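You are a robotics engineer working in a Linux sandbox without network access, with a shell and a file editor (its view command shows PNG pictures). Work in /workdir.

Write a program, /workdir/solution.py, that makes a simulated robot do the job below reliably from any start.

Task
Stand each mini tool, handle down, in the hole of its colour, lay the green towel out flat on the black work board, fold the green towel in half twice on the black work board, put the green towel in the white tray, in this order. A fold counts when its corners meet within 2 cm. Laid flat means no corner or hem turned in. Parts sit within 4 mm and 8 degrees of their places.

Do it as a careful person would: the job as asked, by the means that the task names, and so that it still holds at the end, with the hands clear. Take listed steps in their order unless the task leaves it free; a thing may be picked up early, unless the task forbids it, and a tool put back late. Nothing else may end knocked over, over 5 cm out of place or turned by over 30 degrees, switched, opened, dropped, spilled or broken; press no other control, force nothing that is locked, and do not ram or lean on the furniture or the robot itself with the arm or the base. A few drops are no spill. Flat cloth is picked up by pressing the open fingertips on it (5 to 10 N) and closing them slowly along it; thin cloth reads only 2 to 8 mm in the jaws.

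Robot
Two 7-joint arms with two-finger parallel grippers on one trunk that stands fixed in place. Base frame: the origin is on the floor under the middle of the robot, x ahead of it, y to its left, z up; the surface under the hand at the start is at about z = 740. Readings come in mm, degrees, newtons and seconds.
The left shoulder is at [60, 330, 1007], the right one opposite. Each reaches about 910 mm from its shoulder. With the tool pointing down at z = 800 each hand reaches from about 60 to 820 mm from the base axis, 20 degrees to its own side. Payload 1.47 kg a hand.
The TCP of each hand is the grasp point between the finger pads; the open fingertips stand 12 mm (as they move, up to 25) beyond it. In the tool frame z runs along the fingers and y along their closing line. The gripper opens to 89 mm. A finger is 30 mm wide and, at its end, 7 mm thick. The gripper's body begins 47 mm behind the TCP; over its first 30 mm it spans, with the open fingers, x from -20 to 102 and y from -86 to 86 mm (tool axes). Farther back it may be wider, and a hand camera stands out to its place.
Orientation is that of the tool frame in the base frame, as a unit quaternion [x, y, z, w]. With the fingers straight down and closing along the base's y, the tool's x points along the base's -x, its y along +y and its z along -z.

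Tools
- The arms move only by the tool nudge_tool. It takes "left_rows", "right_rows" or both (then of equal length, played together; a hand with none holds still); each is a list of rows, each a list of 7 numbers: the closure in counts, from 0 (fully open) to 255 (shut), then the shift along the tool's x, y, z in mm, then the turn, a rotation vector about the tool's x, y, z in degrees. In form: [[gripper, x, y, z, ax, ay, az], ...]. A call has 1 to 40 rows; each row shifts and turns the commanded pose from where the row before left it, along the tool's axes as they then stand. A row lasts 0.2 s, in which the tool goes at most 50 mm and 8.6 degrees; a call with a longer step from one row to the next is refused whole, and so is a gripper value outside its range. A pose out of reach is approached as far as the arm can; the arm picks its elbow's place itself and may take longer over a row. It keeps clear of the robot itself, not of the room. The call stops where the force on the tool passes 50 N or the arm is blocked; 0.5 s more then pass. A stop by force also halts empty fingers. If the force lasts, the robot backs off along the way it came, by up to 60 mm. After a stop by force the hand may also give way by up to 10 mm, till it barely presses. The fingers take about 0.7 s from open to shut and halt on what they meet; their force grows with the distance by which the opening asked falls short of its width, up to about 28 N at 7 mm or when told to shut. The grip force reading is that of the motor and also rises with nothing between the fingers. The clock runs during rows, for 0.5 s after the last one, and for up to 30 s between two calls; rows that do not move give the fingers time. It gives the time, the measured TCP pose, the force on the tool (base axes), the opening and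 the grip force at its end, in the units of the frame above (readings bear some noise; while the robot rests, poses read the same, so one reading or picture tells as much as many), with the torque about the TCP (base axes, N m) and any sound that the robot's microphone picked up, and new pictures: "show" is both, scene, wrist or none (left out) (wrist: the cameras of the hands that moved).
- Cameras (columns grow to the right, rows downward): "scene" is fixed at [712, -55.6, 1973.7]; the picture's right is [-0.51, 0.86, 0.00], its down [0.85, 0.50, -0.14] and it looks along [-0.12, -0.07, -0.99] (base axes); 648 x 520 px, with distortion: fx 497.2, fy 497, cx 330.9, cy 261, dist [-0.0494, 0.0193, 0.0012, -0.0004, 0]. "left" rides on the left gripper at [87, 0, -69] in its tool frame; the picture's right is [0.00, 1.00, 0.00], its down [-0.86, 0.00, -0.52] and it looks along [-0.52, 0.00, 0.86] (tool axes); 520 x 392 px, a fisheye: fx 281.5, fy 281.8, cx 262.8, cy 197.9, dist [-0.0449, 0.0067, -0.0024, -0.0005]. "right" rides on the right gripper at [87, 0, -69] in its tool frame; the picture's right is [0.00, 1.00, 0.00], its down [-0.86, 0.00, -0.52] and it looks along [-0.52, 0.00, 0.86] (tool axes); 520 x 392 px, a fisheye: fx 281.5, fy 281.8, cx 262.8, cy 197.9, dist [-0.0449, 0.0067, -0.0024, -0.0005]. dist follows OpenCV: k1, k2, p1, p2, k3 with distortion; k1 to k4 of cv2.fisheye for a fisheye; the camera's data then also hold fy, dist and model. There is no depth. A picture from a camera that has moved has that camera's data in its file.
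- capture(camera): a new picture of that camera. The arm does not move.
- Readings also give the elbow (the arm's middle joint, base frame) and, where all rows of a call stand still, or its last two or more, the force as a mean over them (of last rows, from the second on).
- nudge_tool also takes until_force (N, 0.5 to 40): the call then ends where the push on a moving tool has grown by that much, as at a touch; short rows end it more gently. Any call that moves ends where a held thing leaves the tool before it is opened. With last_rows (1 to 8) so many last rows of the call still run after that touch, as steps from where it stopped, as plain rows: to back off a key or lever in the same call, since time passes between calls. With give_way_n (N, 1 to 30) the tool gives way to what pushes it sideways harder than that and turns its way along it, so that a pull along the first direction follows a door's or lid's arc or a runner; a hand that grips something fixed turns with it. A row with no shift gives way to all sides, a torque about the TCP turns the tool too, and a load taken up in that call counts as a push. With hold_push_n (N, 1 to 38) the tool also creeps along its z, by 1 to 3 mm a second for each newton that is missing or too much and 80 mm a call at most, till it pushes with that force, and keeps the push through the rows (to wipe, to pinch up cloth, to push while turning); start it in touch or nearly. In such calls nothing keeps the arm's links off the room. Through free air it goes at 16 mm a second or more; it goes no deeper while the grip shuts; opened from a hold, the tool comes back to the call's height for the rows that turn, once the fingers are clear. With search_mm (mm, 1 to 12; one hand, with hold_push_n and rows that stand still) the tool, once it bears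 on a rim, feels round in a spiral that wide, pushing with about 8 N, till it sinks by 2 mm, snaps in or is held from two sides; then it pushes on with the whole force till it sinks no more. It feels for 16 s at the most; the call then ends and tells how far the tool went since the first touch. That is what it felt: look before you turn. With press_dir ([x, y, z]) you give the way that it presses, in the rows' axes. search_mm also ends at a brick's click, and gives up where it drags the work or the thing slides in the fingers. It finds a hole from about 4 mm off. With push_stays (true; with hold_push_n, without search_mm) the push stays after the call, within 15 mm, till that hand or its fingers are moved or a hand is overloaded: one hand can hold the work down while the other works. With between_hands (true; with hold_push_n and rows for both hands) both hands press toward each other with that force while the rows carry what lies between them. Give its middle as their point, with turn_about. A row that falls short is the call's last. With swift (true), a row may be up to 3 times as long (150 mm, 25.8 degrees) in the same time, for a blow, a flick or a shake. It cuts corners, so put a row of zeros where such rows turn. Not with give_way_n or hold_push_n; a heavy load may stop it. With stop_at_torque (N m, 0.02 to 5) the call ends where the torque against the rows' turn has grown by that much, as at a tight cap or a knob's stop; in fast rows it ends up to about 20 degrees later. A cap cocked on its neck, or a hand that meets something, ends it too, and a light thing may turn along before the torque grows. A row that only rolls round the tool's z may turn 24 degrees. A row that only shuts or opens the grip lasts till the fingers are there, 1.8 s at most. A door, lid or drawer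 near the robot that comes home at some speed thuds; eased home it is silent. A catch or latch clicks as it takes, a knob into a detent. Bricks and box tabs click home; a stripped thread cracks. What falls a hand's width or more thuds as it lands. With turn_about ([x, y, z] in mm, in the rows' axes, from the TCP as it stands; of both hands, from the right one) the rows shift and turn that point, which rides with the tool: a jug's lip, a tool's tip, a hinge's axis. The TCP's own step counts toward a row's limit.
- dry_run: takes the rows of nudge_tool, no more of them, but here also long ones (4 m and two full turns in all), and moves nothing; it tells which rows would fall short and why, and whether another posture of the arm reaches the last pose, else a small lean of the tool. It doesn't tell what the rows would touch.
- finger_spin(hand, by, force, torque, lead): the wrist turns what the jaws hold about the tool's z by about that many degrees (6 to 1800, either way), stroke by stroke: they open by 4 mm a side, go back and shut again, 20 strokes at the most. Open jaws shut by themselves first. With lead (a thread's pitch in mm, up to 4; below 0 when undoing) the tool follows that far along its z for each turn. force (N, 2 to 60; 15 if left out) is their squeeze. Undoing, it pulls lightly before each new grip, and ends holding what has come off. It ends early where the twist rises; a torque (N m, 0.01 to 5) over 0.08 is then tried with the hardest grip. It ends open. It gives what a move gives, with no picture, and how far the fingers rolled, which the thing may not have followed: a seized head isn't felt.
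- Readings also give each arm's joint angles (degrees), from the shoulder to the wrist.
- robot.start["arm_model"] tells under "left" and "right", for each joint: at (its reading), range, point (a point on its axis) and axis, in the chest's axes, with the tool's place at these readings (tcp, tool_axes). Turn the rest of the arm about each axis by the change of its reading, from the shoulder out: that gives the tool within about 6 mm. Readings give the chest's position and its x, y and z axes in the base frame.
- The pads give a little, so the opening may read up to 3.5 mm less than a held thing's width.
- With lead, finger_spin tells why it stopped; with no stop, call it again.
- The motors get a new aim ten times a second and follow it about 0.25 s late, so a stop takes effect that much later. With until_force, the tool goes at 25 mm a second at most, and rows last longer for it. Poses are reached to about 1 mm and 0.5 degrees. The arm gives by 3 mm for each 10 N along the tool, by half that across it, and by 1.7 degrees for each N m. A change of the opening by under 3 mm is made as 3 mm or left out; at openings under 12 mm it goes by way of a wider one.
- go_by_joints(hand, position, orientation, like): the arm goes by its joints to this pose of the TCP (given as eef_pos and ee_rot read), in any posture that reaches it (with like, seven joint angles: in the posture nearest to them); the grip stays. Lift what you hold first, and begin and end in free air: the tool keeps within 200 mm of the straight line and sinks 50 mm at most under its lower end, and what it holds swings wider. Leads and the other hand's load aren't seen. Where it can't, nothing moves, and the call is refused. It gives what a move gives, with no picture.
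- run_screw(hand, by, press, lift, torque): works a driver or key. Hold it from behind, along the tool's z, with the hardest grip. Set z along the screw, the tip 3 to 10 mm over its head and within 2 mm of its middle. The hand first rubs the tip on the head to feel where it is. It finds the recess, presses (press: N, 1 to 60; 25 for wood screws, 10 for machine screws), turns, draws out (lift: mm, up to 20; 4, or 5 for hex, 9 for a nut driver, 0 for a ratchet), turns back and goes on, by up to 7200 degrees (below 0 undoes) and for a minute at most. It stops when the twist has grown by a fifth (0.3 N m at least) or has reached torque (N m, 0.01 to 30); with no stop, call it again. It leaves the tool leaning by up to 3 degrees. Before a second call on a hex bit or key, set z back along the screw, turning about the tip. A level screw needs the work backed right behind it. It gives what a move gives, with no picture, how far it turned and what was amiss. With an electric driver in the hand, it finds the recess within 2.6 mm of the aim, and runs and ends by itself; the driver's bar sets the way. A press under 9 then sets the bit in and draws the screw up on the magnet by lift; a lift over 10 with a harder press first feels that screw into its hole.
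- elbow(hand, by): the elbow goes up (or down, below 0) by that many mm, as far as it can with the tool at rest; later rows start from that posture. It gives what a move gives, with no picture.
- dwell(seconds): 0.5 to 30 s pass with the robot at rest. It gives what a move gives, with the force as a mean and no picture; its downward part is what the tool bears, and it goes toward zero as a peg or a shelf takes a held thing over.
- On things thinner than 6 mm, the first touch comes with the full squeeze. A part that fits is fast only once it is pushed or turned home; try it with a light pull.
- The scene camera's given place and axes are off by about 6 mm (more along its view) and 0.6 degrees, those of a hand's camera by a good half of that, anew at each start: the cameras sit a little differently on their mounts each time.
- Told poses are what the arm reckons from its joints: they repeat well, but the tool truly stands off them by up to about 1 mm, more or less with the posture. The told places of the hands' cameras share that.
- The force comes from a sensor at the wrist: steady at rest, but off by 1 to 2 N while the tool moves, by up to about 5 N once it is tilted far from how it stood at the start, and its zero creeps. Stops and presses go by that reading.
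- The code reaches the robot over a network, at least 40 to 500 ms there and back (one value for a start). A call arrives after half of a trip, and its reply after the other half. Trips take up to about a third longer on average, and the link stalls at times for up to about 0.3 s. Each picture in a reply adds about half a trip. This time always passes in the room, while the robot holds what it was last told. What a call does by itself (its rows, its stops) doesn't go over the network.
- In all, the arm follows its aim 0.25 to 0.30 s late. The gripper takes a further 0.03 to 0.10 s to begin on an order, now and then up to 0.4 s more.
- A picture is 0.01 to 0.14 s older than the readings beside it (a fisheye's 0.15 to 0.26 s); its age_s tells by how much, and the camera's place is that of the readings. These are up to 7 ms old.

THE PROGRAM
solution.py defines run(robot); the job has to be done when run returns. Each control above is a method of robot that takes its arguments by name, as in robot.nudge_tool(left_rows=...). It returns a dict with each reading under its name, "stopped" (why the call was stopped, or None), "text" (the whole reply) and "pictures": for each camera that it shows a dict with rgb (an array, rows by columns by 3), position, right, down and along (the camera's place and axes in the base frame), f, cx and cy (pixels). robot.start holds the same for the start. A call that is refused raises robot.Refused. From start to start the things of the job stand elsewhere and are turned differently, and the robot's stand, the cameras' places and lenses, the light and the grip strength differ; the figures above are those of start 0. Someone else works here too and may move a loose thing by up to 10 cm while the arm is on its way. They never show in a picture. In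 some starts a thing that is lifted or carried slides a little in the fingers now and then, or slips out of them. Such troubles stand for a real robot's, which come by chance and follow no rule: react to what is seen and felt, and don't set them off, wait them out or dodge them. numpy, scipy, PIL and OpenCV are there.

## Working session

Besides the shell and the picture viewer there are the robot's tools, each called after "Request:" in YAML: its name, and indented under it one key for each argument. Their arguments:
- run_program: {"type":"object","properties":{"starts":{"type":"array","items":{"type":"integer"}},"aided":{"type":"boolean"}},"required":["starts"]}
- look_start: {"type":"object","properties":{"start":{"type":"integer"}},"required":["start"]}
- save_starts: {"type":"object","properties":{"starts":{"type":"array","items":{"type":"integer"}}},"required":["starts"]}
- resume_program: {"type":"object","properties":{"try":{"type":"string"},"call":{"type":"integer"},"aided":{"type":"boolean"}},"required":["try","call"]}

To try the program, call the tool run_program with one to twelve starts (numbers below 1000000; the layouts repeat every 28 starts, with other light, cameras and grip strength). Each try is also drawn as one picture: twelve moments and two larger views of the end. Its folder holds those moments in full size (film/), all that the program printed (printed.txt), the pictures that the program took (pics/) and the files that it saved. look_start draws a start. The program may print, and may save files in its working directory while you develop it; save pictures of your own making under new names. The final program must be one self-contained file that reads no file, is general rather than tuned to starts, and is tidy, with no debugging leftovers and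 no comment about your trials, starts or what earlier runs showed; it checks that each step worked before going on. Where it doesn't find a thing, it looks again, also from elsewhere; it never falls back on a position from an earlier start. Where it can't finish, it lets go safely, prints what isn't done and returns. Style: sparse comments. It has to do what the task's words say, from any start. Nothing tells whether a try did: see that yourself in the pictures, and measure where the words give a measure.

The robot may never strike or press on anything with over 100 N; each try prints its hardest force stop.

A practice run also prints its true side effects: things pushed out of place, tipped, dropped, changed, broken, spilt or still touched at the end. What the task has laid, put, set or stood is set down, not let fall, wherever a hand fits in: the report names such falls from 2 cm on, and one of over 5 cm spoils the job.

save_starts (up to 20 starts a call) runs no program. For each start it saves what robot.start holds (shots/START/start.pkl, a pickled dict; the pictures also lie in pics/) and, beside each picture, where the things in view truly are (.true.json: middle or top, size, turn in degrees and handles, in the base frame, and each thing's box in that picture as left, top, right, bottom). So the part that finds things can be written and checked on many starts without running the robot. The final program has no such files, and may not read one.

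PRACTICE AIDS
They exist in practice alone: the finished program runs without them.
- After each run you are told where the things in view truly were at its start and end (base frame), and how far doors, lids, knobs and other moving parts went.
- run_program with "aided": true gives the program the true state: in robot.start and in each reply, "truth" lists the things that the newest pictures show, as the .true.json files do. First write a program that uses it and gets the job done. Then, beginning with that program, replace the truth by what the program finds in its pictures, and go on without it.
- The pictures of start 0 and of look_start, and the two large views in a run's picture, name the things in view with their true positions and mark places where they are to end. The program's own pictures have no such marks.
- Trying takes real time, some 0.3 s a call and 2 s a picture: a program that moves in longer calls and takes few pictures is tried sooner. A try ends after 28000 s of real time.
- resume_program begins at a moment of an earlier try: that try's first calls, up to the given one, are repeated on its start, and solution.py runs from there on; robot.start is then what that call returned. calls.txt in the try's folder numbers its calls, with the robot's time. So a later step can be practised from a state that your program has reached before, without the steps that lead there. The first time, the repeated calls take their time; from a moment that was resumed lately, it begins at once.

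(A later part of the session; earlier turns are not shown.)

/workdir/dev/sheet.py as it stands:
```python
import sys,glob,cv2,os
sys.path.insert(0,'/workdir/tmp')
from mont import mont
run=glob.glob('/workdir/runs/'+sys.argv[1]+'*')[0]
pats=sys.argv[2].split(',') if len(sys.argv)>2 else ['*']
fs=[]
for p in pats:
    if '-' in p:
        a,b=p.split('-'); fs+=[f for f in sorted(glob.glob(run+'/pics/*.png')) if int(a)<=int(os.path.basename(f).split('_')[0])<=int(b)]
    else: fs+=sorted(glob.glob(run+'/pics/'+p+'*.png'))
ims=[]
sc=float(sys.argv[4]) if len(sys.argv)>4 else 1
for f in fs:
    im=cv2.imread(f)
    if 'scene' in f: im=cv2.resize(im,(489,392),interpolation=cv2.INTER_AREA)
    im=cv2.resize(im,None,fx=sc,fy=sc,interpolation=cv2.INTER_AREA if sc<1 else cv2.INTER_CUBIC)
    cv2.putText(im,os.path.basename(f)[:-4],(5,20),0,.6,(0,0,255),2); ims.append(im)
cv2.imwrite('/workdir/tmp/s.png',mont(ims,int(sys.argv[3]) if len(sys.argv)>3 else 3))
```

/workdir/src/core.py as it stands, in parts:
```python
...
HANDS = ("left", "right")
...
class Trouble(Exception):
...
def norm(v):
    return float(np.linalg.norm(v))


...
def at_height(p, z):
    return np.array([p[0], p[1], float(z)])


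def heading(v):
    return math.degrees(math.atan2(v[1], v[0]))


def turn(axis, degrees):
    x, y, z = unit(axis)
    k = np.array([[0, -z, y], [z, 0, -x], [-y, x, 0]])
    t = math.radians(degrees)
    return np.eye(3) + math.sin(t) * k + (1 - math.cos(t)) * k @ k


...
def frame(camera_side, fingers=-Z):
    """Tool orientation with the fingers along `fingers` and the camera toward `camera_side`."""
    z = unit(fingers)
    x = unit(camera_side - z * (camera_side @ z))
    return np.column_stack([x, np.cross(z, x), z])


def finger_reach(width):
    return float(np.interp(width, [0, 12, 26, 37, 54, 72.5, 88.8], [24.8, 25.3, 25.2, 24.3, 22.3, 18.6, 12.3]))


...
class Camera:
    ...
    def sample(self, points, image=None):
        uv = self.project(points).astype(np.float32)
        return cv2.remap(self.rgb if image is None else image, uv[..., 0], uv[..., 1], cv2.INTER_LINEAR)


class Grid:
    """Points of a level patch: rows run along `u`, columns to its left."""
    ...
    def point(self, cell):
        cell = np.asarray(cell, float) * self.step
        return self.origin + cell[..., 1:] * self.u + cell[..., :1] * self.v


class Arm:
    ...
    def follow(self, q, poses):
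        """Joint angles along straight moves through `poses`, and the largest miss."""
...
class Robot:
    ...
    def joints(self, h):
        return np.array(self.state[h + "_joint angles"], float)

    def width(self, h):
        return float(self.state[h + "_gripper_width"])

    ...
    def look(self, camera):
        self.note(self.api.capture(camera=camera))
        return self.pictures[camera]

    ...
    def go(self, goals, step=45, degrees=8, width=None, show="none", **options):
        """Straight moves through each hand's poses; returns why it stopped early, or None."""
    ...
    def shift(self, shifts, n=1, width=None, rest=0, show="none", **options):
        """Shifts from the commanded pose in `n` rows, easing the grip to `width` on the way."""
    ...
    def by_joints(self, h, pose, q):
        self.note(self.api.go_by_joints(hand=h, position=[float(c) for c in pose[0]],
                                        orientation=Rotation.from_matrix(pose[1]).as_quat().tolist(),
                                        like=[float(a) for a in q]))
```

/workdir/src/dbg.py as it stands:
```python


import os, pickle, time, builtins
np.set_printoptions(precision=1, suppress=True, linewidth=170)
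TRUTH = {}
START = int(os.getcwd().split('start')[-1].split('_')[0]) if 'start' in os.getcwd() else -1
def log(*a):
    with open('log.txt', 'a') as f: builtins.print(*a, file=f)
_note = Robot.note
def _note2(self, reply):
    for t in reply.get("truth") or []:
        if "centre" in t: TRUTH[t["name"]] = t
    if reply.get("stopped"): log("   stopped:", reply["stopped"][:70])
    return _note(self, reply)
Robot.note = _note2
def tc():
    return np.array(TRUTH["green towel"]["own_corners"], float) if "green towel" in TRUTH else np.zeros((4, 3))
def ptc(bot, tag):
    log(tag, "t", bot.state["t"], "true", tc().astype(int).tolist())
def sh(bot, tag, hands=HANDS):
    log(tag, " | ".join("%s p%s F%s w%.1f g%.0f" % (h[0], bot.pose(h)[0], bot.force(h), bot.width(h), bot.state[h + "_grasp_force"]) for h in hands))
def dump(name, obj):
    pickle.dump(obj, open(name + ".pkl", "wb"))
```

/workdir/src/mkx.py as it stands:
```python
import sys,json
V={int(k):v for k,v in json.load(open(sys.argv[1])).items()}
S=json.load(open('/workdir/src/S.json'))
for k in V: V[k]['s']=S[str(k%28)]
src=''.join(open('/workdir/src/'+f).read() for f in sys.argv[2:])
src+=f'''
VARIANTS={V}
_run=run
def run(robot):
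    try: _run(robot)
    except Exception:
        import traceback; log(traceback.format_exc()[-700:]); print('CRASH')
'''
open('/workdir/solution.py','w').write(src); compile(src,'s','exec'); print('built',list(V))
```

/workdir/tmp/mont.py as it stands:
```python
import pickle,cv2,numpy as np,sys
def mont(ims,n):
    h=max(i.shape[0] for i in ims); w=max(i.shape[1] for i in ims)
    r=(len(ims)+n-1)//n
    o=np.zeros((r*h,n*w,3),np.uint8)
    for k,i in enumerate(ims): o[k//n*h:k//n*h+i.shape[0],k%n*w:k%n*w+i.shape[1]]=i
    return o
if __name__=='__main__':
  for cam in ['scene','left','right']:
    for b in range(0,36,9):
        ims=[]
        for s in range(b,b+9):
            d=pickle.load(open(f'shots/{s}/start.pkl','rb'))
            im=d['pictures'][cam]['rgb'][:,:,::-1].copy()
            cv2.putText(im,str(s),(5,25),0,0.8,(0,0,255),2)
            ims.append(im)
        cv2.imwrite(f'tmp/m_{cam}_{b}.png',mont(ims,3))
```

```bash
cd /workdir; for s in 11 39 67 95 123 151 179 207 235 263 291 319; do grep -hE "^\{|GAP|TEST|stopped|Error" runs/011_start$s/log.txt; done
```

```text
{'w': 50, 'f': 25, 'n': 8, 'rel': 0, 'w1': 40, 's': 0}
GAP1 [-62.  -3.   8.] [-72.   7.  14.]
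TEST 50 25 8 w 2.3 3.9 z L 785.0 750.0 z R 751.0 750.0
GAP [-23.   4.   3.] [ 3. 12.  1.]
TEST 50 25 8 w 2.7 3.9 z L 772.0 750.0 z R 783.0 775.0
GAP [-46.  28.   0.] [10. 13.  1.]
{'w': 50, 'f': 35, 'n': 8, 'rel': 1, 'w1': 34, 's': 0}
   stopped: stopped in row 2 (right hand): the held thing left the tool; the comma
GAP1 [-415.   54.    0.] [-413.   58.    2.]
   stopped: stopped in row 9 (right hand): the force on the tool passed its limit 
   stopped: stopped in row 2 (left hand): the held thing left the tool; the comman
TEST 50 35 8 w 0.0 0.0 z L 750.0 750.0 z R 752.0 750.0
GAP [-416.    4.    0.] [-420.    7.    2.]
   stopped: stopped in row 2 (right hand): the force on the tool passed its limit 
TEST 50 35 8 w 0.0 0.0 z L 742.0 750.0 z R 750.0 750.0
GAP [-413.   -6.   -8.] [-419.   -2.    0.]
{'w': 65, 'f': 7, 'n': 10, 'rel': 0, 'w1': 46, 's': 0}
GAP1 [-62.   1.   2.] [-66.   4.   6.]
TEST 65 7 10 w 13.7 12.0 z L 752.0 750.0 z R 752.0 750.0
GAP [-12.  -4.   2.] [-29.   5.   2.]
TEST 65 7 10 w 8.1 13.7 z L 786.0 773.0 z R 780.0 750.0
GAP [  2. -14.   2.] [-87. -22.   6.]
{'w': 65, 'f': 15, 'n': 10, 'rel': 1, 'w1': 40, 's': 0}
GAP1 [-46.  -5.   3.] [-76.   1.   4.]
TEST 65 15 10 w 12.0 6.0 z L 786.0 750.0 z R 777.0 750.0
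GAP [-49.   5.   6.] [-61.   6.  15.]
TEST 65 15 10 w 12.5 4.8 z L 777.0 750.0 z R 780.0 750.0
GAP [-61.  18.   6.] [-42.  13.   7.]
{'w': 65, 'f': 25, 'n': 10, 'rel': 0, 'w1': 34, 's': 0}
GAP1 [-307. -112.    0.] [-60. -12.  14.]
   stopped: stopped in row 1 (left hand): the held thing left the tool; the comman
TEST 65 25 10 w 0.0 3.6 z L 750.0 750.0 z R 779.0 776.0
GAP [-281. -152.    0.] [-25.  -6.  -5.]
TEST 65 25 10 w 0.0 25.6 z L 750.0 750.0 z R 753.0 787.0
   stopped: stopped in row 3 (left hand): the force on the tool passed its limit a
GAP [-228. -213.    0.] [ 21.  13. -33.]
{'w': 80, 'f': 7, 'n': 14, 'rel': 1, 'w1': 46, 's': 0}
GAP1 [-55.   3.   5.] [-63.   6.   7.]
TEST 80 7 14 w 4.1 4.1 z L 750.0 750.0 z R 752.0 750.0
GAP [29. -7.  0.] [  6. -10.   1.]
TEST 80 7 14 w 6.1 8.4 z L 750.0 758.0 z R 781.0 776.0
GAP [27. -4.  0.] [16. -8.  0.]
{'w': 80, 'f': 15, 'n': 14, 'rel': 0, 'w1': 40, 's': 0}
GAP1 [12. -3. 12.] [-85.  25.   3.]
TEST 80 15 14 w 4.0 3.2 z L 766.0 750.0 z R 752.0 750.0
GAP [-13.  11.   6.] [4. 6. 2.]
TEST 80 15 14 w 7.6 7.2 z L 759.0 750.0 z R 751.0 750.0
   stopped: stopped in row 3 (right hand): the force on the tool passed its limit 
GAP [-2.  5.  8.] [9. 3. 0.]
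{'w': 80, 'f': 25, 'n': 14, 'rel': 1, 'w1': 34, 's': 0}
   stopped: stopped in row 2 (left hand): the held thing left the tool; the comman
   stopped: stopped in row 6 (right hand): the held thing left the tool; the comma
GAP1 [-232. -159.    1.] [-24. -59.  33.]
   stopped: stopped in row 2 (left hand): the held thing left the tool; the comman
TEST 80 25 14 w 0.0 5.5 z L 751.0 750.0 z R 797.0 757.0
   stopped: stopped in row 3 (right hand): the force on the tool passed its limit 
GAP [-219. -163.    1.] [-19. -67.  33.]
   stopped: stopped in row 2 (left hand): the held thing left the tool; the comman
TEST 80 25 14 w 0.0 43.3 z L 751.0 750.0 z R 781.0 758.0
   stopped: stopped in row 3 (right hand): the force on the tool passed its limit 
GAP [-199. -178.    1.] [-26. -84.  28.]
{'w': 88, 'f': 7, 'n': 16, 'rel': 0, 'w1': 46, 's': 0}
GAP1 [-56.  -2.   3.] [-64.   1.   8.]
TEST 88 7 16 w 11.2 4.7 z L 751.0 750.0 z R 750.0 750.0
GAP [5. 4. 1.] [5. 5. 0.]
TEST 88 7 16 w 16.1 16.1 z L 755.0 751.0 z R 781.0 781.0
GAP [3. 9. 1.] [33.  8.  0.]
{'w': 88, 'f': 7, 'n': 6, 'rel': 1, 'w1': 40, 's': 0}
GAP1 [-30.   4.   6.] [-67.  14.   6.]
TEST 88 7 6 w 3.8 3.5 z L 787.0 750.0 z R 807.0 774.0
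GAP [-29.   8.   8.] [-72.  13.   5.]
TEST 88 7 6 w 6.3 3.1 z L 793.0 750.0 z R 759.0 750.0
GAP [18.  8.  6.] [-71.   6.   3.]
{'w': 35, 'f': 30, 'n': 6, 'rel': 0, 'w1': 34, 's': 0}
GAP1 [-210. -263.   14.] [-83. -32. -12.]
   stopped: stopped in row 3 (right hand): the force on the tool passed its limit 
TEST 35 30 6 w 0.0 2.3 z L 750.0 750.0 z R 782.0 751.0
GAP [-176. -242.    1.] [-68. -29.   4.]
TEST 35 30 6 w 0.0 1.7 z L 751.0 750.0 z R 754.0 750.0
GAP [-151. -244.    2.] [-62. -24.   1.]
{'w': 65, 'f': 7, 'n': 3, 'rel': 1, 'w1': 46, 's': 0}
GAP1 [-57.  -2.   4.] [-60.   2.   6.]
TEST 65 7 3 w 13.7 6.8 z L 751.0 750.0 z R 750.0 750.0
GAP [-35.  15.   0.] [15. 16.  0.]
TEST 65 7 3 w 4.4 4.8 z L 783.0 750.0 z R 771.0 771.0
GAP [-27.  15.   0.] [ 2. 46.  2.]
```

```bash
cd /workdir; cat runs/011_start151/log.txt | cut -c1-200; python3 dev/sheet.py 011_start151 6-99 4 0.85
```

```text
{'w': 80, 'f': 7, 'n': 14, 'rel': 1, 'w1': 46, 's': 0}
flat t 7.7 true [[477, -7, 750], [453, -306, 752], [874, -345, 750], [898, -46, 750]]
 pressed l p[508.3 -30.6 774.5] F[-0.3  1.2  7.5] w46.4 g0 | r p[ 486.7 -290.6  773.9] F[-1.5  0.1  7.8] w46.4 g1
 pinched l p[509.5 -31.5 776.2] F[-0.4  0.8  8.7] w2.3 g28 | r p[ 488.5 -290.5  775.3] F[-0.8 -0.7  8.6] w2.3 g28
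far [697. -20. 750.] [ 683. -323.  750.]
up t 20.5 true [[408, -17, 913], [410, -310, 908], [686, -321, 750], [688, -21, 750]]
fold1 t 28.2 true [[631, -18, 755], [622, -315, 757], [685, -321, 750], [686, -21, 750]]
GAP1 [-55.   3.   5.] [-63.   6.   7.]
 pressed l p[578.4 -44.2 767.4] F[-1.5  1.2  7.2] w81.2 g3 | r p[ 572.5 -284.5  766.5] F[-1.5  0.4  7.3] w81.2 g3
 pinched l p[580.5 -45.7 778.6] F[ 1.1 -1.1  6.8] w4.1 g28 | r p[ 572.8 -283.6  776.8] F[-0.6  0.6  6.7] w4.1 g28
TEST 80 7 14 w 4.1 4.1 z L 750.0 750.0 z R 752.0 750.0
GAP [29. -7.  0.] [  6. -10.   1.]
 pressed l p[573.  -34.4 767.4] F[-0.5  1.   7.3] w80.3 g3 | r p[ 603.1 -270.   767.5] F[-0.5  0.   8.6] w78.9 g3
 pinched l p[573.6 -35.3 777.7] F[ 1.3 -0.7  6.6] w14.8 g27 | r p[ 603.8 -269.3  776.8] F[-1.2  0.8  7.3] w8.7 g28
TEST 80 7 14 w 6.1 8.4 z L 750.0 758.0 z R 781.0 776.0
GAP [27. -4.  0.] [16. -8.  0.]
```

View /workdir/tmp/s.png

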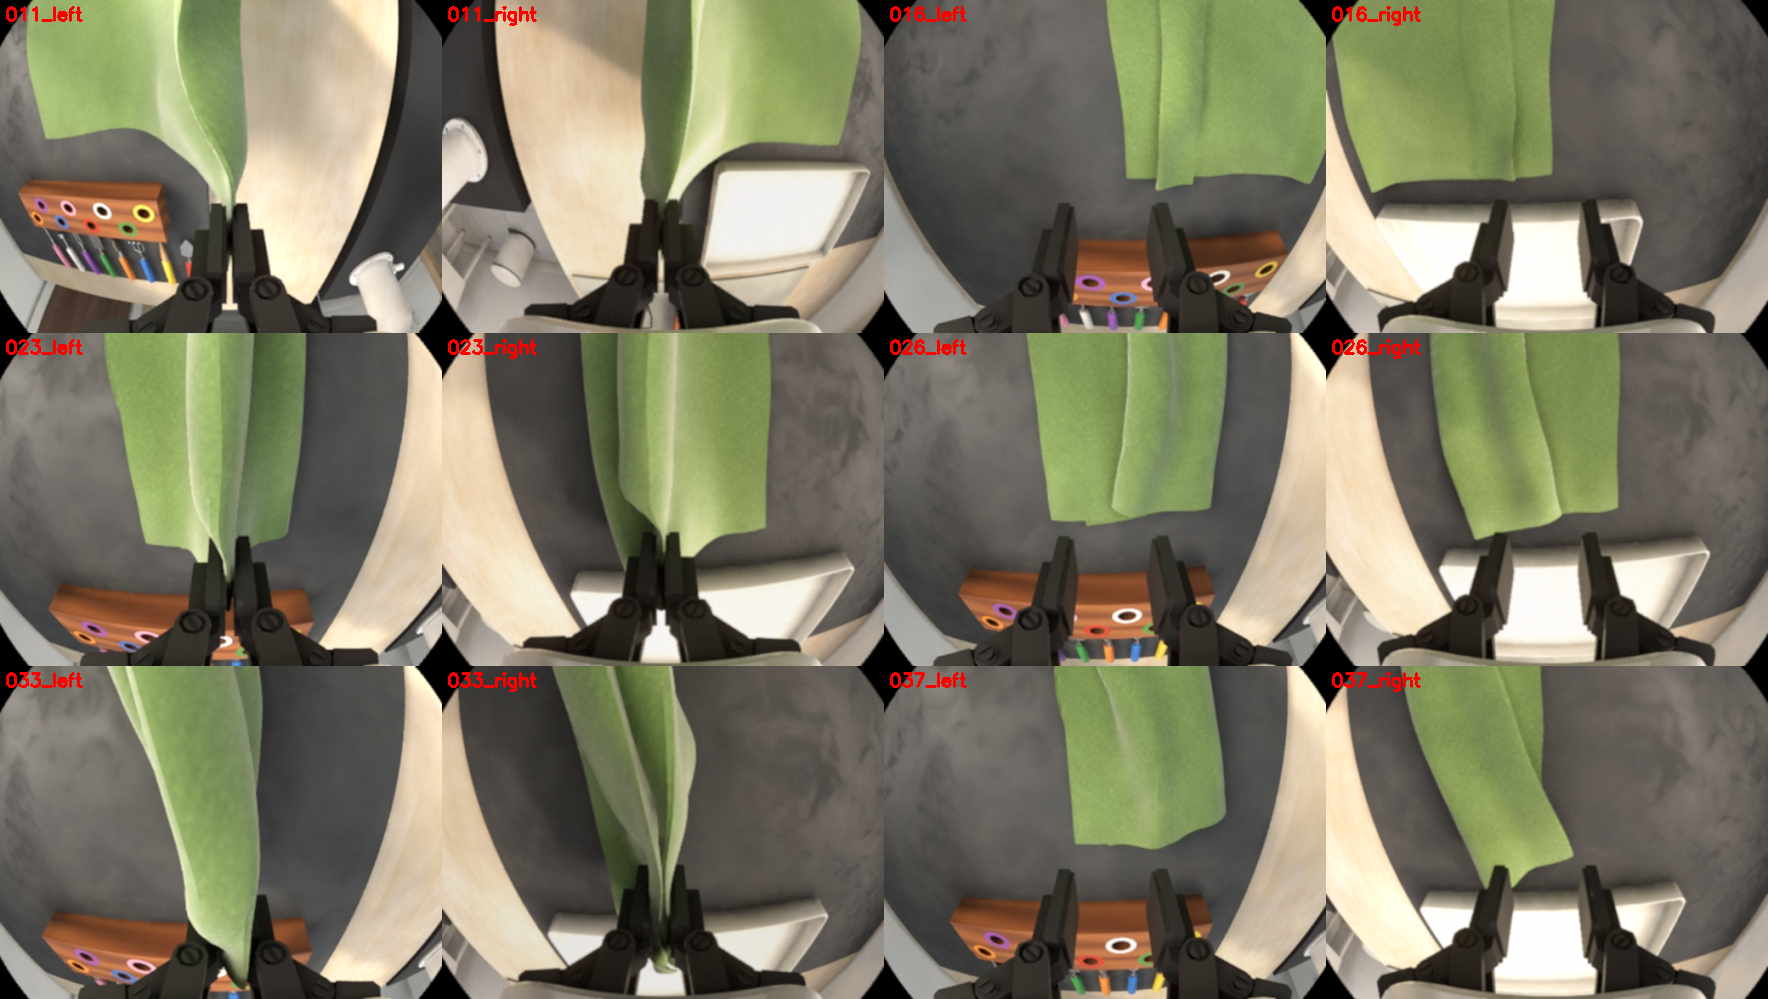

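```bash
cd /workdir/src; cat > x3.py <<'E'


BOARD = 749.
def green(rgb):
    r, g, b = np.moveaxis(cv2.GaussianBlur(rgb.astype(np.float32), (0, 0), 0.8), -1, 0)
    over_red, over_blue = (g - r) / (g + r + 10), (g - b) / (g + b + 10)
    hue = (over_red + 0.6 * over_blue > 0.085) & (over_red > -0.005) & (over_blue > 0.05)
    chroma = np.where(hue, g - 0.62 * r - 0.38 * b, 0)
    return chroma / (0.45 * cv2.dilate(chroma, np.ones((5, 5), np.uint8)) + 1)

def outline(cam, centre, half=(380, 300), z=BOARD + 1):
    grid = Grid(at_height(centre, z), *half, 1.0)
    mask = (cam.sample(grid.points, green(cam.rgb)) > 1).astype(np.uint8)
    mask = cv2.morphologyEx(mask, cv2.MORPH_OPEN, np.ones((3, 3), np.uint8))
    cs = cv2.findContours(mask, cv2.RETR_EXTERNAL, cv2.CHAIN_APPROX_NONE)[0]
    return grid.point(max(cs, key=cv2.contourArea)[:, 0])

def box_corners(P):
    a = cv2.minAreaRect(P[:, :2].astype(np.float32))[2]
    a = (a + 45) % 90 - 45
    u = turn(Z, a) @ X; v = np.cross(Z, u)
    return np.array([P[np.argmax(P @ d)] for d in (v - u, -u - v, u - v, u + v)]), u, v

def tcp_for(tip, R, w=10):
    low = R[:, 0] * 15 * (np.sign(R[2, 0]) if abs(R[2, 0]) > .05 else 0)
    return tip - R[:, 2] * finger_reach(w) + low, R

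def posture(bot, h, pose, seed=None):
    A = bot.arms[h]; best = None
    for q7 in (-120, 0, 120):
        tr, e = A.follow(np.array([0, 10, 0, 90, 0, 80, q7], float) if seed is None else np.array(seed, float), [pose])
        q = tr[-1]; c = e * 100 + abs(q[6]) + abs(q[2]) + abs(q[4])
        if best is None or c < best[0]: best = (c, q)
    tr, e = A.follow(bot.joints(h), [pose])
    if e < 2 and abs(tr[-1] - best[1]).max() < 25: bot.go({h: [pose]})
    else: bot.by_joints(h, pose, best[1])

def eye_pose(target, height, side, lean=16):
    R = frame(side, turn(np.cross(-Z, side), lean) @ -Z)
    return at_height(target, target[2] + height) - R @ [87, 0, -69], R

def pinch(bot, spots, w=50, push=7, n=8, d=None):
    poses = {h: tcp_for(p, R, w) for h, (p, R) in spots.items()}
    bot.go({h: [(p + Z * 35, R), (p + Z * 2, R)] for h, (p, R) in poses.items()}, width={h: w for h in spots})
    bot.shift({h: 0 * Z for h in spots}, 5, hold_push_n=push)
    bot.shift({h: X * .1 if d is None else d * (w - 8) / 2 for h in spots}, n, width=0, rest=3, hold_push_n=push)
    sh(bot, ' pinched', list(spots))
    bot.shift({h: Z * 22 for h in spots}, 2)
    sh(bot, ' raised', list(spots))
    if min(bot.width(h) for h in spots) < 1: raise Trouble('empty')

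def lay(bot, ends, d, L, D, z=6):
    # ends: hand -> (final tip, R at start, R at end)
    path = [(L + 14, 0), (L - 20, 35), (.65 * L, .5 * L + 20), (.35 * L, .85 * L + .5 * D), (25, L + D - 15), (z, L + D)]
    def pose(h, k):
        p, R0, R1 = ends[h]
        return tcp_for(p + Z * path[k][0] + d * (path[k][1] - L - D), R0 if k < 3 else R1)
    bot.go({h: [pose(h, 0)] for h in ends}, step=22, show='wrist'); ptc(bot, ' over')
    bot.go({h: [pose(h, k) for k in range(1, 6)] for h in ends}, step=18); ptc(bot, ' laid')
    bot.shift({h: d * 8 for h in ends}, 2, width=32)
    bot.go({h: [(bot.pose(h)[0] + d * 22 + Z * 10, bot.pose(h)[1]), (bot.pose(h)[0] + d * 26 + Z * 90, bot.pose(h)[1])] for h in ends}, step=18, show='wrist')

def lean_needed(bot, h, tip, R, axis, least=0):
    for lean in range(least, 44, 3):
        S = turn(axis, lean) @ R
        if bot.arms[h].follow(bot.joints(h), [tcp_for(tip, S)])[1] < 1.5: break
    return S, lean

def run(robot):
    bot = Robot(robot); V = VARIANTS[START]; log(V); s = V['s']; t0 = time.time()
    c = box_corners(outline(bot.pictures['scene'], [660, -140 + s]))[0]; mid = c.mean(0)
    posture(bot, 'left', (np.array([520, 130 + s, 1000.]), frame(-Y)))
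    posture(bot, 'right', eye_pose(np.array([min(mid[0], 620), mid[1], mid[2]]), 420, Y))
    c, u, v = box_corners(outline(bot.look('right'), mid)); ptc(bot, 'flat'); c = tc(); c[:, 2] = BOARD + 2
    R = {'left': frame(-v), 'right': frame(v)}
    P = {'left': (c[0] + c[3]) / 2 - v * 26 - u * V['b1'], 'right': (c[1] + c[2]) / 2 + v * 16 - u * V['b1']}
    R['left'], lean = lean_needed(bot, 'left', P['left'] - v * 10, R['left'], -u); log('lean', lean)
    if lean: P['left'] = P['left'] + v * 12
    span = norm(tcp_for(P['left'], R['left'])[0] + R['left'][:, 2] * 25 - P['right'])
    bot.go({h: [tcp_for(P[h] + Z * 130, R[h])] for h in HANDS})
    pinch(bot, {h: (P[h], R[h]) for h in HANDS}); bot.look('left'); ptc(bot, ' up')
    bot.go({h: [tcp_for(P[h] + Z * 205 - X * 30, R[h])] for h in HANDS}, step=20)
    ends = {}
    for h, sg in zip(HANDS, (1, -1)):
        p = np.array([652, -145 + s + sg * span / 2, BOARD + 1]); R0 = frame(-sg * Y)
        ends[h] = (p, R0, lean_needed(bot, h, p + X * 35, R0, -Y)[0])
    lay(bot, ends, X, 186, V['D1']); t = tc()
    log('GAP1', t[3] - t[0], t[2] - t[1], 'real', int(time.time() - t0))

    mid = np.array([568, -145 + s, BOARD])
    bot.go({'left': [(np.array([450, 60 + s, 1000.]), frame(-Y))], 'right': [eye_pose(mid, 330, Y)]}, show='wrist')
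    c, u, v = box_corners(outline(bot.pictures['right'], mid)); log('seen', c[:, :2].round().tolist()); t = tc(); ptc(bot, 'once')
    R = {'left': turn(v, -V['lean2']) @ frame(-u), 'right': frame(u)}
    near = at_height(t.mean(0), BOARD + 2); far = at_height((c[2] + c[3]) / 2, BOARD + 2)
    far = far + v * ((near - far) @ v)
    over = {'left': tcp_for(near + Z * 90, R['left']), 'right': tcp_for(far + Z * 110, R['right'])}
    posture(bot, 'right', (far + Z * 250, R['right']), [-30, 45, 45, 90, -40, 70, 30])
    bot.go({h: [over[h]] for h in HANDS}, show='wrist', width={h: 50 for h in HANDS})
    O = outline(bot.pictures['left'], near, (60, 60)); O = O[abs((O - near) @ v) < 28]; O = O[(O - near) @ u < 40]
    hem = near + u * np.median((O - near) @ u)
    O = outline(bot.pictures['right'], far, (60, 60), BOARD + 5); O = O[abs((O - far) @ v) < 28]; O = O[(O - far) @ u > -40]
    roll = far + u * np.median((O - far) @ u)
    top = ((t[0] + t[1]) / 2 - hem) @ u + 8; log('hem', hem, 'roll', roll, 'protrusion %.1f' % top)
    P = {'left': hem + u * max(4, top - 8) + v * V['b2'], 'right': roll - u * V['in2'] + v * V['b2']}
    pinch(bot, {h: (P[h], R[h]) for h in HANDS}); ptc(bot, ' up')
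    bot.go({h: [tcp_for(P[h] + Z * 142, R[h])] for h in HANDS}, step=20); ptc(bot, ' hang')
    span = (P['right'] - P['left']) @ u; Rz = turn(Z, -heading(u))
    ends = {h: (np.array([512 + k * span, -245 + s, BOARD + 2]), Rz @ R[h], Rz @ R[h]) for k, h in enumerate(HANDS)}
    lay(bot, ends, -Y, 125, V['D2'], 8); t = tc()
    log('GAP2', t[1] - t[0], t[2] - t[3], 'pairs', t[3] - t[0], t[2] - t[1], 'real', int(time.time() - t0))

    mid = np.array([610, -195 + s, BOARD])
    bot.go({'left': [(np.array([400, 100 + s, 1000.]), frame(-X))], 'right': [eye_pose(mid, 280, X)]}, show='wrist')
    c, u, v = box_corners(outline(bot.pictures['right'], mid, z=BOARD + 5)); log('seen', c[:, :2].round().tolist()); ptc(bot, 'twice')
    O = outline(bot.pictures['right'], mid, z=BOARD + 5); e = (c[1] + c[2]) / 2
    O = O[(abs((O - e) @ u) < 20) & ((O - e) @ v < 50)]; e = at_height(e + v * np.median((O - e) @ v), BOARD + 3)
    w = V['w3']; R = turn(np.cross(v, Z), 5) @ frame(u); h = 'right'
    pinch(bot, {h: (e + v * (w / 2 - 10) + Z * 2, R)}, w, 8, 9, v); bot.look('right'); ptc(bot, ' up')
    H = V['H']; p = bot.pose(h)[0]; R = frame(X); T = np.array([625, -460 + s, 753.])
    R2 = turn(X, V['trail']) @ R
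    bot.go({h: [tcp_for(at_height(p, BOARD + H) - Y * 30, R), tcp_for(at_height(T, BOARD + H) + Y * 60, R)]}, step=18, show='wrist'); ptc(bot, ' rim')
    bot.go({h: [tcp_for(T + Z * min(H, 70) - Y * 10, R2), tcp_for(T + Z * 30 - Y * 52, R2), tcp_for(T + Z * 12 - Y * 62, R2)]}, step=15, show='wrist'); ptc(bot, ' in')
    bot.shift({h: -Y * 4}, 2, width=36)
    bot.go({h: [(bot.pose(h)[0] - Y * 14 + Z * 22, R2), (bot.pose(h)[0] - Y * 20 + Z * 90, R2), eye_pose(T, 260, X)]}, step=18, show='wrist'); t = tc(); ptc(bot, 'end')
    log('GAP3', t[1] - t[0], t[2] - t[3], 'pairs', t[3] - t[0], t[2] - t[1], 'real', int(time.time() - t0))
E
python3 - <<'E'
import json
V={}
for i,s in enumerate([11,6,18,13,25,39]):
    V[s]=dict(b1=2,D1=[60,110][i%2],D2=[110,60,110][i%3],b2=0,lean2=[14,22][i//3],in2=[10,16][i%2],w3=[56,46][i//3],H=[70,100,150][i%3],trail=[0,25][i%2])
json.dump(V,open('v.json','w'))
E
python3 mkx.py v.json core.py dbg.py x3.py; cd ..; python3 - <<'E'
exec(open('solution.py').read().replace("START =","START_ ="))
print(turn(-X,15)@-Z, turn(-Y,15)@-Z, turn(X,25)@-Z, turn(np.cross(Y,Z),5)@Y)
R=turn(Y,-20)@frame(-X); p,_=tcp_for(np.zeros(3),R); print(p, [p+R@[sx*15,0,25] for sx in(-1,1)])
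E
```

```text
built [11, 6, 18, 13, 25, 39]
[ 0.  -0.3 -1. ] [ 0.3  0.  -1. ] [ 0.   0.4 -0.9] [0.  1.  0.1]
[ 5.5  0.  28.8] [array([28.1,  0. , 10.5]), array([-0.1,  0. ,  0.2])]
```

Request:
run_program:
  starts: [11,6,18,13,25,39]
  aided: true

```text
start 11: the program ran to its end; ended at 101 s after 36 calls; force stops 0; side effects: none; picture: runs/012_start11/film.png
truly, at the start (base frame, mm): mini trowel middle [485.0, 230.0, 756.0], turned 179.0 degrees; mini dibber middle [529.0, 234.0, 756.0], turned 179.0 degrees; mini rake middle [573.0, 232.0, 758.0], turned 179.0 degrees; mini brush middle [617.0, 236.0, 756.0], turned 178.0 degrees; mini spade middle [661.0, 234.0, 756.0], turned 179.0 degrees; mini lifter middle [705.0, 233.0, 756.0], turned 179.0 degrees; mini tamper middle [749.0, 238.0, 756.0], turned 179.0 degrees; mini pick middle [793.0, 232.0, 756.0], turned 180.0 degrees; green towel middle [680.0, -180.0, 750.0], its own corners [[477.0, -7.0, 750.0], [453.0, -306.0, 752.0], [874.0, -345.0, 750.0], [898.0, -46.0, 750.0]], 100% lying open; black work board top [725.0, -135.0, 749.0], turned -90.0 degrees; tray top [625.0, -460.0, 753.0], turned -90.0 degrees
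truly, at the end (base frame, mm): mini trowel middle [485.0, 230.0, 756.0], turned 179.0 degrees; mini dibber middle [529.0, 234.0, 756.0], turned 179.0 degrees; mini rake middle [573.0, 232.0, 758.0], turned 179.0 degrees; mini brush middle [617.0, 236.0, 756.0], turned 178.0 degrees; mini spade middle [661.0, 234.0, 756.0], turned 179.0 degrees; mini lifter middle [705.0, 233.0, 756.0], turned 179.0 degrees; mini tamper middle [749.0, 238.0, 756.0], turned 179.0 degrees; mini pick middle [793.0, 232.0, 756.0], turned 180.0 degrees; green towel middle [626.0, -471.0, 759.0], its own corners [[519.0, -403.0, 757.0], [526.0, -411.0, 754.0], [526.0, -402.0, 756.0], [533.0, -400.0, 757.0]], 26% lying open; black work board top [725.0, -135.0, 749.0], turned -90.0 degrees; tray top [625.0, -460.0, 753.0], turned -90.0 degrees; white tray middle [625.0, -460.0, 764.0], turned -90.0 degrees; tool block middle [640.0, 93.0, 769.0], turned 0.0 degrees; tube end middle [377.0, -719.0, 755.0], turned 37.0 degrees; tube end middle [333.0, -719.0, 755.0], turned 48.0 degrees; planted trough middle [495.0, -810.0, 790.0], turned -90.0 degrees

start 6: the program ran to its end; ended at 92 s after 36 calls; force stops 0; side effects: none; picture: runs/012_start6/film.png
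truly, at the start (base frame, mm): mini trowel middle [485.0, 230.0, 756.0], turned 179.0 degrees; mini dibber middle [529.0, 234.0, 756.0], turned 179.0 degrees; mini rake middle [573.0, 232.0, 758.0], turned 179.0 degrees; mini brush middle [617.0, 236.0, 756.0], turned 178.0 degrees; mini spade middle [661.0, 234.0, 756.0], turned 179.0 degrees; mini lifter middle [705.0, 233.0, 756.0], turned 179.0 degrees; mini tamper middle [749.0, 238.0, 756.0], turned 179.0 degrees; mini pick middle [793.0, 232.0, 756.0], turned 180.0 degrees; green towel middle [669.0, -176.0, 750.0], its own corners [[460.0, -11.0, 750.0], [447.0, -311.0, 752.0], [869.0, -333.0, 750.0], [882.0, -33.0, 750.0]], 100% lying open; black work board top [725.0, -135.0, 749.0], turned -90.0 degrees; tray top [625.0, -460.0, 753.0], turned -90.0 degrees; white tray middle [625.0, -460.0, 764.0], turned -90.0 degrees; black work board middle [725.0, -135.0, 744.0], turned -90.0 degrees
truly, at the end (base frame, mm): mini trowel middle [485.0, 230.0, 756.0], turned 179.0 degrees; mini dibber middle [529.0, 234.0, 756.0], turned 179.0 degrees; mini rake middle [573.0, 232.0, 758.0], turned 179.0 degrees; mini brush middle [617.0, 236.0, 756.0], turned 178.0 degrees; mini spade middle [661.0, 234.0, 756.0], turned 179.0 degrees; mini lifter middle [705.0, 233.0, 756.0], turned 179.0 degrees; mini tamper middle [749.0, 238.0, 756.0], turned 179.0 degrees; mini pick middle [793.0, 232.0, 756.0], turned 180.0 degrees; green towel middle [622.0, -478.0, 758.0], its own corners [[502.0, -438.0, 754.0], [523.0, -433.0, 754.0], [525.0, -411.0, 754.0], [511.0, -414.0, 754.0]], 28% lying open; black work board top [725.0, -135.0, 749.0], turned -90.0 degrees; tray top [625.0, -462.0, 753.0], turned -90.0 degrees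; white tray middle [625.0, -462.0, 764.0], turned -90.0 degrees; tool block middle [640.0, 93.0, 769.0], turned 0.0 degrees; tube end middle [377.0, -719.0, 755.0], turned 37.0 degrees; tube end middle [333.0, -719.0, 755.0], turned 48.0 degrees; planted trough middle [495.0, -810.0, 790.0], turned -90.0 degrees

start 18: the program ran to its end; ended at 93 s after 36 calls; force stops 0; side effects: none; picture: runs/012_start18/film.png
truly, at the start (base frame, mm): mini trowel middle [485.0, 230.0, 756.0], turned 179.0 degrees; mini dibber middle [529.0, 234.0, 756.0], turned 179.0 degrees; mini rake middle [573.0, 232.0, 758.0], turned 179.0 degrees; mini brush middle [617.0, 236.0, 756.0], turned 178.0 degrees; mini spade middle [661.0, 234.0, 756.0], turned 179.0 degrees; mini lifter middle [705.0, 233.0, 756.0], turned 179.0 degrees; mini tamper middle [749.0, 238.0, 756.0], turned 179.0 degrees; mini pick middle [793.0, 232.0, 756.0], turned 180.0 degrees; green towel middle [703.0, -131.0, 750.0], its own corners [[490.0, 29.0, 750.0], [484.0, -271.0, 752.0], [906.0, -284.0, 750.0], [913.0, 16.0, 750.0]], 100% lying open; black work board top [725.0, -135.0, 749.0], turned -90.0 degrees; tray top [625.0, -460.0, 753.0], turned -90.0 degrees; black work board middle [725.0, -135.0, 744.0], turned -90.0 degrees; tool block middle [640.0, 93.0, 769.0], turned 0.0 degrees; white tray middle [625.0, -460.0, 764.0], turned -90.0 degrees
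truly, at the end (base frame, mm): mini trowel middle [485.0, 230.0, 756.0], turned 179.0 degrees; mini dibber middle [529.0, 234.0, 756.0], turned 179.0 degrees; mini rake middle [573.0, 232.0, 758.0], turned 179.0 degrees; mini brush middle [617.0, 236.0, 756.0], turned 178.0 degrees; mini spade middle [661.0, 234.0, 756.0], turned 179.0 degrees; mini lifter middle [705.0, 233.0, 756.0], turned 179.0 degrees; mini tamper middle [749.0, 238.0, 756.0], turned 179.0 degrees; mini pick middle [793.0, 232.0, 756.0], turned 180.0 degrees; green towel middle [634.0, -490.0, 764.0], its own corners [[517.0, -415.0, 754.0], [565.0, -491.0, 754.0], [546.0, -433.0, 754.0], [551.0, -430.0, 754.0]], 27% lying open; black work board top [725.0, -135.0, 749.0], turned -90.0 degrees; tray top [625.0, -460.0, 753.0], turned -90.0 degrees; white tray middle [625.0, -460.0, 764.0], turned -90.0 degrees; tool block middle [640.0, 93.0, 769.0], turned 0.0 degrees; tube end middle [377.0, -719.0, 755.0], turned 37.0 degrees; tube end middle [333.0, -719.0, 755.0], turned 48.0 degrees; planted trough middle [495.0, -810.0, 790.0], turned -90.0 degrees

start 13: the program ran to its end; ended at 111 s after 36 calls; force stops 0; side effects: none; picture: runs/012_start13/film.png
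truly, at the start (base frame, mm): mini trowel middle [485.0, 230.0, 756.0], turned 179.0 degrees; mini dibber middle [529.0, 234.0, 756.0], turned 179.0 degrees; mini rake middle [573.0, 232.0, 758.0], turned 179.0 degrees; mini brush middle [617.0, 236.0, 756.0], turned 178.0 degrees; mini spade middle [661.0, 234.0, 756.0], turned 179.0 degrees; mini lifter middle [705.0, 233.0, 756.0], turned 179.0 degrees; mini tamper middle [749.0, 238.0, 756.0], turned 179.0 degrees; mini pick middle [793.0, 232.0, 756.0], turned 180.0 degrees; green towel middle [654.0, -160.0, 750.0], its own corners [[422.0, -30.0, 744.0], [456.0, -328.0, 752.0], [876.0, -284.0, 750.0], [842.0, 14.0, 750.0]], 100% lying open; black work board top [725.0, -135.0, 749.0], turned -90.0 degrees; tray top [625.0, -460.0, 753.0], turned -90.0 degrees; black work board middle [725.0, -135.0, 744.0], turned -90.0 degrees; tool block middle [640.0, 93.0, 769.0], turned 0.0 degrees; white tray middle [625.0, -460.0, 764.0], turned -90.0 degrees
truly, at the end (base frame, mm): mini trowel middle [485.0, 230.0, 756.0], turned 179.0 degrees; mini dibber middle [529.0, 234.0, 756.0], turned 179.0 degrees; mini rake middle [573.0, 232.0, 758.0], turned 179.0 degrees; mini brush middle [617.0, 236.0, 756.0], turned 178.0 degrees; mini spade middle [661.0, 234.0, 756.0], turned 179.0 degrees; mini lifter middle [705.0, 233.0, 756.0], turned 179.0 degrees; mini tamper middle [749.0, 238.0, 756.0], turned 179.0 degrees; mini pick middle [793.0, 232.0, 756.0], turned 180.0 degrees; green towel middle [622.0, -462.0, 760.0], its own corners [[511.0, -402.0, 755.0], [516.0, -430.0, 754.0], [513.0, -398.0, 754.0], [528.0, -380.0, 756.0]], 28% lying open; black work board top [725.0, -135.0, 749.0], turned -90.0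 degrees; tray top [625.0, -464.0, 753.0], turned -90.0 degrees; white tray middle [625.0, -464.0, 764.0], turned -90.0 degrees; tool block middle [640.0, 93.0, 769.0], turned 0.0 degrees; tube end middle [377.0, -719.0, 755.0], turned 37.0 degrees; tube end middle [333.0, -719.0, 755.0], turned 48.0 degrees; planted trough middle [495.0, -810.0, 790.0], turned -90.0 degrees

start 25: the program ran to its end; ended at 89 s after 36 calls; force stops 0; side effects: none; picture: runs/012_start25/film.png
truly, at the start (base frame, mm): mini trowel middle [485.0, 280.0, 756.0], turned 179.0 degrees; mini dibber middle [529.0, 284.0, 756.0], turned 179.0 degrees; mini rake middle [573.0, 282.0, 758.0], turned 179.0 degrees; mini brush middle [617.0, 286.0, 756.0], turned 178.0 degrees; mini spade middle [661.0, 284.0, 756.0], turned 179.0 degrees; mini lifter middle [705.0, 283.0, 756.0], turned 179.0 degrees; mini tamper middle [749.0, 288.0, 756.0], turned 179.0 degrees; mini pick middle [793.0, 282.0, 756.0], turned 180.0 degrees; green towel middle [614.0, -86.0, 749.0], its own corners [[399.0, 70.0, 741.0], [399.0, -230.0, 742.0], [821.0, -235.0, 750.0], [821.0, 65.0, 750.0]], 100% lying open; black work board top [725.0, -85.0, 749.0], turned -90.0 degrees; tray top [625.0, -410.0, 753.0], turned -90.0 degrees; tool block middle [640.0, 143.0, 769.0], turned 0.0 degrees
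truly, at the end (base frame, mm): mini trowel middle [485.0, 280.0, 756.0], turned 179.0 degrees; mini dibber middle [529.0, 284.0, 756.0], turned 179.0 degrees; mini rake middle [573.0, 282.0, 758.0], turned 179.0 degrees; mini brush middle [617.0, 286.0, 756.0], turned 178.0 degrees; mini spade middle [661.0, 284.0, 756.0], turned 179.0 degrees; mini lifter middle [705.0, 283.0, 756.0], turned 179.0 degrees; mini tamper middle [749.0, 288.0, 756.0], turned 179.0 degrees; mini pick middle [793.0, 282.0, 756.0], turned 180.0 degrees; green towel middle [636.0, -363.0, 764.0], its own corners [[499.0, -385.0, 755.0], [506.0, -355.0, 754.0], [614.0, -275.0, 750.0], [683.0, -197.0, 750.0]], 40% lying open; black work board top [725.0, -85.0, 749.0], turned -90.0 degrees; tray top [625.0, -410.0, 753.0], turned -90.0 degrees; white tray middle [625.0, -410.0, 764.0], turned -90.0 degrees; tool block middle [640.0, 143.0, 769.0], turned 0.0 degrees; tube end middle [377.0, -669.0, 755.0], turned 37.0 degrees; tube end middle [333.0, -669.0, 755.0], turned 48.0 degrees; planted trough middle [495.0, -760.0, 790.0], turned -90.0 degrees

start 39: the program ran to its end; ended at 105 s after 36 calls; force stops 0; side effects: none; picture: runs/012_start39/film.png
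truly, at the start (base frame, mm): mini trowel middle [485.0, 230.0, 756.0], turned 179.0 degrees; mini dibber middle [529.0, 234.0, 756.0], turned 179.0 degrees; mini rake middle [573.0, 232.0, 758.0], turned 179.0 degrees; mini brush middle [617.0, 236.0, 756.0], turned 178.0 degrees; mini spade middle [661.0, 234.0, 756.0], turned 179.0 degrees; mini lifter middle [705.0, 233.0, 756.0], turned 179.0 degrees; mini tamper middle [749.0, 238.0, 756.0], turned 179.0 degrees; mini pick middle [793.0, 232.0, 756.0], turned 180.0 degrees; green towel middle [680.0, -180.0, 750.0], its own corners [[477.0, -7.0, 750.0], [453.0, -306.0, 752.0], [874.0, -345.0, 750.0], [898.0, -46.0, 750.0]], 100% lying open; black work board top [725.0, -135.0, 749.0], turned -90.0 degrees; tray top [625.0, -460.0, 753.0], turned -90.0 degrees; tool block middle [640.0, 93.0, 769.0], turned 0.0 degrees; black work board middle [725.0, -135.0, 744.0], turned -90.0 degrees
truly, at the end (base frame, mm): mini trowel middle [485.0, 230.0, 756.0], turned 179.0 degrees; mini dibber middle [529.0, 234.0, 756.0], turned 179.0 degrees; mini rake middle [573.0, 232.0, 758.0], turned 179.0 degrees; mini brush middle [617.0, 236.0, 756.0], turned 178.0 degrees; mini spade middle [661.0, 234.0, 756.0], turned 179.0 degrees; mini lifter middle [705.0, 233.0, 756.0], turned 179.0 degrees; mini tamper middle [749.0, 238.0, 756.0], turned 179.0 degrees; mini pick middle [793.0, 232.0, 756.0], turned 180.0 degrees; green towel middle [634.0, -478.0, 765.0], its own corners [[549.0, -409.0, 755.0], [532.0, -469.0, 754.0], [568.0, -406.0, 754.0], [557.0, -399.0, 754.0]], 25% lying open; black work board top [725.0, -135.0, 749.0], turned -90.0 degrees; tray top [625.0, -463.0, 753.0], turned -90.0 degrees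; white tray middle [625.0, -463.0, 764.0], turned -90.0 degrees; tool block middle [640.0, 93.0, 769.0], turned 0.0 degrees; tube end middle [377.0, -719.0, 755.0], turned 37.0 degrees; tube end middle [333.0, -719.0, 755.0], turned 48.0 degrees; planted trough middle [495.0, -810.0, 790.0], turned -90.0 degrees
```

```bash
cd /workdir; for s in 11 6 18 13 25 39; do grep -hE "^\{|GAP|stopped|Error|Trouble|raised|protr|Refused" runs/012_start$s/log.txt | sed -E 's/p\[[^]]*\] F\[[^]]*\] //g'; done
```

```text
{'b1': 2, 'D1': 60, 'D2': 110, 'b2': 0, 'lean2': 14, 'in2': 10, 'w3': 56, 'H': 70, 'trail': 0, 's': 0}
 raised l w2.3 g28 | r w2.3 g25
GAP1 [ 2. -7. -2.] [ 6. -7. -3.] real 191
hem [ 464.9 -136.   751. ] roll [ 668.  -135.3  751. ] protrusion 7.1
 raised l w3.1 g26 | r w2.7 g10
GAP2 [ 10. -29.  -1.] [ 0. -3. -1.] pairs [  5. -13.   0.] [-5. 13.  0.] real 387
 raised r w14.4 g25
GAP3 [ 7. -8. -3.] [-7. -2. -1.] pairs [14.  3.  0.] [0. 9. 2.] real 527
{'b1': 2, 'D1': 110, 'D2': 60, 'b2': 0, 'lean2': 14, 'in2': 16, 'w3': 56, 'H': 100, 'trail': 25, 's': 0}
 raised l w2.3 g28 | r w2.3 g28
GAP1 [ 9. -4. -1.] [ 4. -3. -4.] real 159
hem [ 453.8 -139.8  751. ] roll [ 671.  -139.8  751. ] protrusion 13.7
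 raised l w3.2 g28 | r w2.3 g11
GAP2 [  9. -18.  -3.] [10. -5. -1.] pairs [ 8.  6. -2.] [ 9. 19.  0.] real 319
 raised r w3.6 g28
GAP3 [21.  5.  0.] [14.  3.  0.] pairs [ 9. 24.  0.] [ 2. 22.  0.] real 455
{'b1': 2, 'D1': 60, 'D2': 110, 'b2': 0, 'lean2': 14, 'in2': 10, 'w3': 56, 'H': 150, 'trail': 0, 's': 0}
 raised l w2.4 g22 | r w2.8 g13
GAP1 [ 7. -5. -1.] [ 6. -4. -4.] real 182
hem [ 458.3 -139.1  751. ] roll [ 666.6 -143.8  751. ] protrusion 9.6
 raised l w3.6 g28 | r w2.4 g28
GAP2 [  3. -50.   0.] [  0. -32.   0.] pairs [12.  2.  0.] [ 9. 20.  0.] real 370
 raised r w4.4 g28
GAP3 [ 48. -76.   0.] [-5. -3.  0.] pairs [ 34. -15.   0.] [-19.  58.   0.] real 527
{'b1': 2, 'D1': 110, 'D2': 110, 'b2': 0, 'lean2': 22, 'in2': 16, 'w3': 46, 'H': 70, 'trail': 25, 's': 0}
 raised l w2.3 g28 | r w2.3 g27
GAP1 [ 7. -5. -1.] [ 7. -3. -4.] real 205
hem [ 460.1 -138.9  751. ] roll [ 671.1 -142.2  751. ] protrusion 9.3
 raised l w3.6 g27 | r w2.3 g28
GAP2 [  5. -36.  -1.] [-17. -24.   0.] pairs [11.  1. -1.] [-11.  13.   0.] real 426
 raised r w12.4 g27
GAP3 [  5. -28.  -1.] [-15. -18.  -2.] pairs [17. 22.  1.] [-3. 32.  0.] real 573
{'b1': 2, 'D1': 60, 'D2': 60, 'b2': 0, 'lean2': 22, 'in2': 10, 'w3': 46, 'H': 100, 'trail': 0, 's': 50}
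 raised l w2.3 g28 | r w2.3 g28
GAP1 [ 7. -8. -2.] [10. -5. -4.] real 148
hem [461.3 -90.2 751. ] roll [669.5 -90.2 751. ] protrusion 6.7
 raised l w2.3 g28 | r w2.3 g6
GAP2 [20.  4.  0.] [ -40. -186.    0.] pairs [133.  90.   0.] [  73. -100.    0.] real 308
 raised r w2.3 g27
GAP3 [ 7. 30. -1.] [-69. -78.   0.] pairs [184. 188.  -5.] [108.  80.  -4.] real 412
{'b1': 2, 'D1': 110, 'D2': 110, 'b2': 0, 'lean2': 22, 'in2': 16, 'w3': 46, 'H': 150, 'trail': 25, 's': 0}
 raised l w2.3 g23 | r w2.3 g28
GAP1 [ 8. -6. -1.] [ 8. -6. -4.] real 203
hem [ 457.5 -138.   751. ] roll [ 670. -138.  751.] protrusion 11.0
 raised l w3.7 g26 | r w2.1 g21
GAP2 [ 11. -16.   0.] [ 14. -11.   1.] pairs [6. 4. 0.] [9. 9. 1.] real 363
 raised r w3.2 g28
GAP3 [-17. -60.  -1.] [11. -7.  0.] pairs [ 8. 10. -1.] [36. 63.  0.] real 531
```

```bash
cd /workdir; grep -hE "true|pinched" runs/012_start18/log.txt | sed -n 7,30p | cut -c1-150; python3 dev/sheet.py 012_start18 17-99 5 0.75
```

```text
 pinched l p[ 475.  -141.5  778.6] F[ 1.2 -0.6  6.5] w7.6 g6 | r p[ 657.9 -142.3  775.4] F[-1.3  0.   7.2] w6.0 g4
 up t 58.2 true [[457, -13, 751], [461, -266, 754], [467, -268, 750], [467, -14, 750]]
 hang t 60.2 true [[454, -130, 769], [456, -171, 776], [463, -151, 770], [470, -146, 763]]
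 over t 63.0 true [[502, -10, 766], [502, -45, 773], [514, -17, 765], [513, -15, 760]]
 laid t 67.1 true [[503, -116, 751], [504, -170, 750], [513, -150, 750], [514, -118, 750]]
twice t 73.3 true [[499, -120, 750], [502, -170, 750], [511, -150, 750], [511, -118, 750]]
 pinched r p[ 607.9 -228.9  776.1] F[-0.3 -2.7  8.3] w7.6 g5
 up t 81.3 true [[492, -130, 750], [501, -187, 750], [507, -160, 750], [504, -127, 750]]
 rim t 85.4 true [[544, -420, 793], [578, -439, 801], [555, -415, 809], [550, -405, 786]]
 in t 88.7 true [[520, -417, 754], [568, -493, 754], [549, -435, 754], [554, -432, 754]]
end t 93.1 true [[517, -415, 754], [565, -491, 754], [546, -433, 754], [551, -430, 754]]
```

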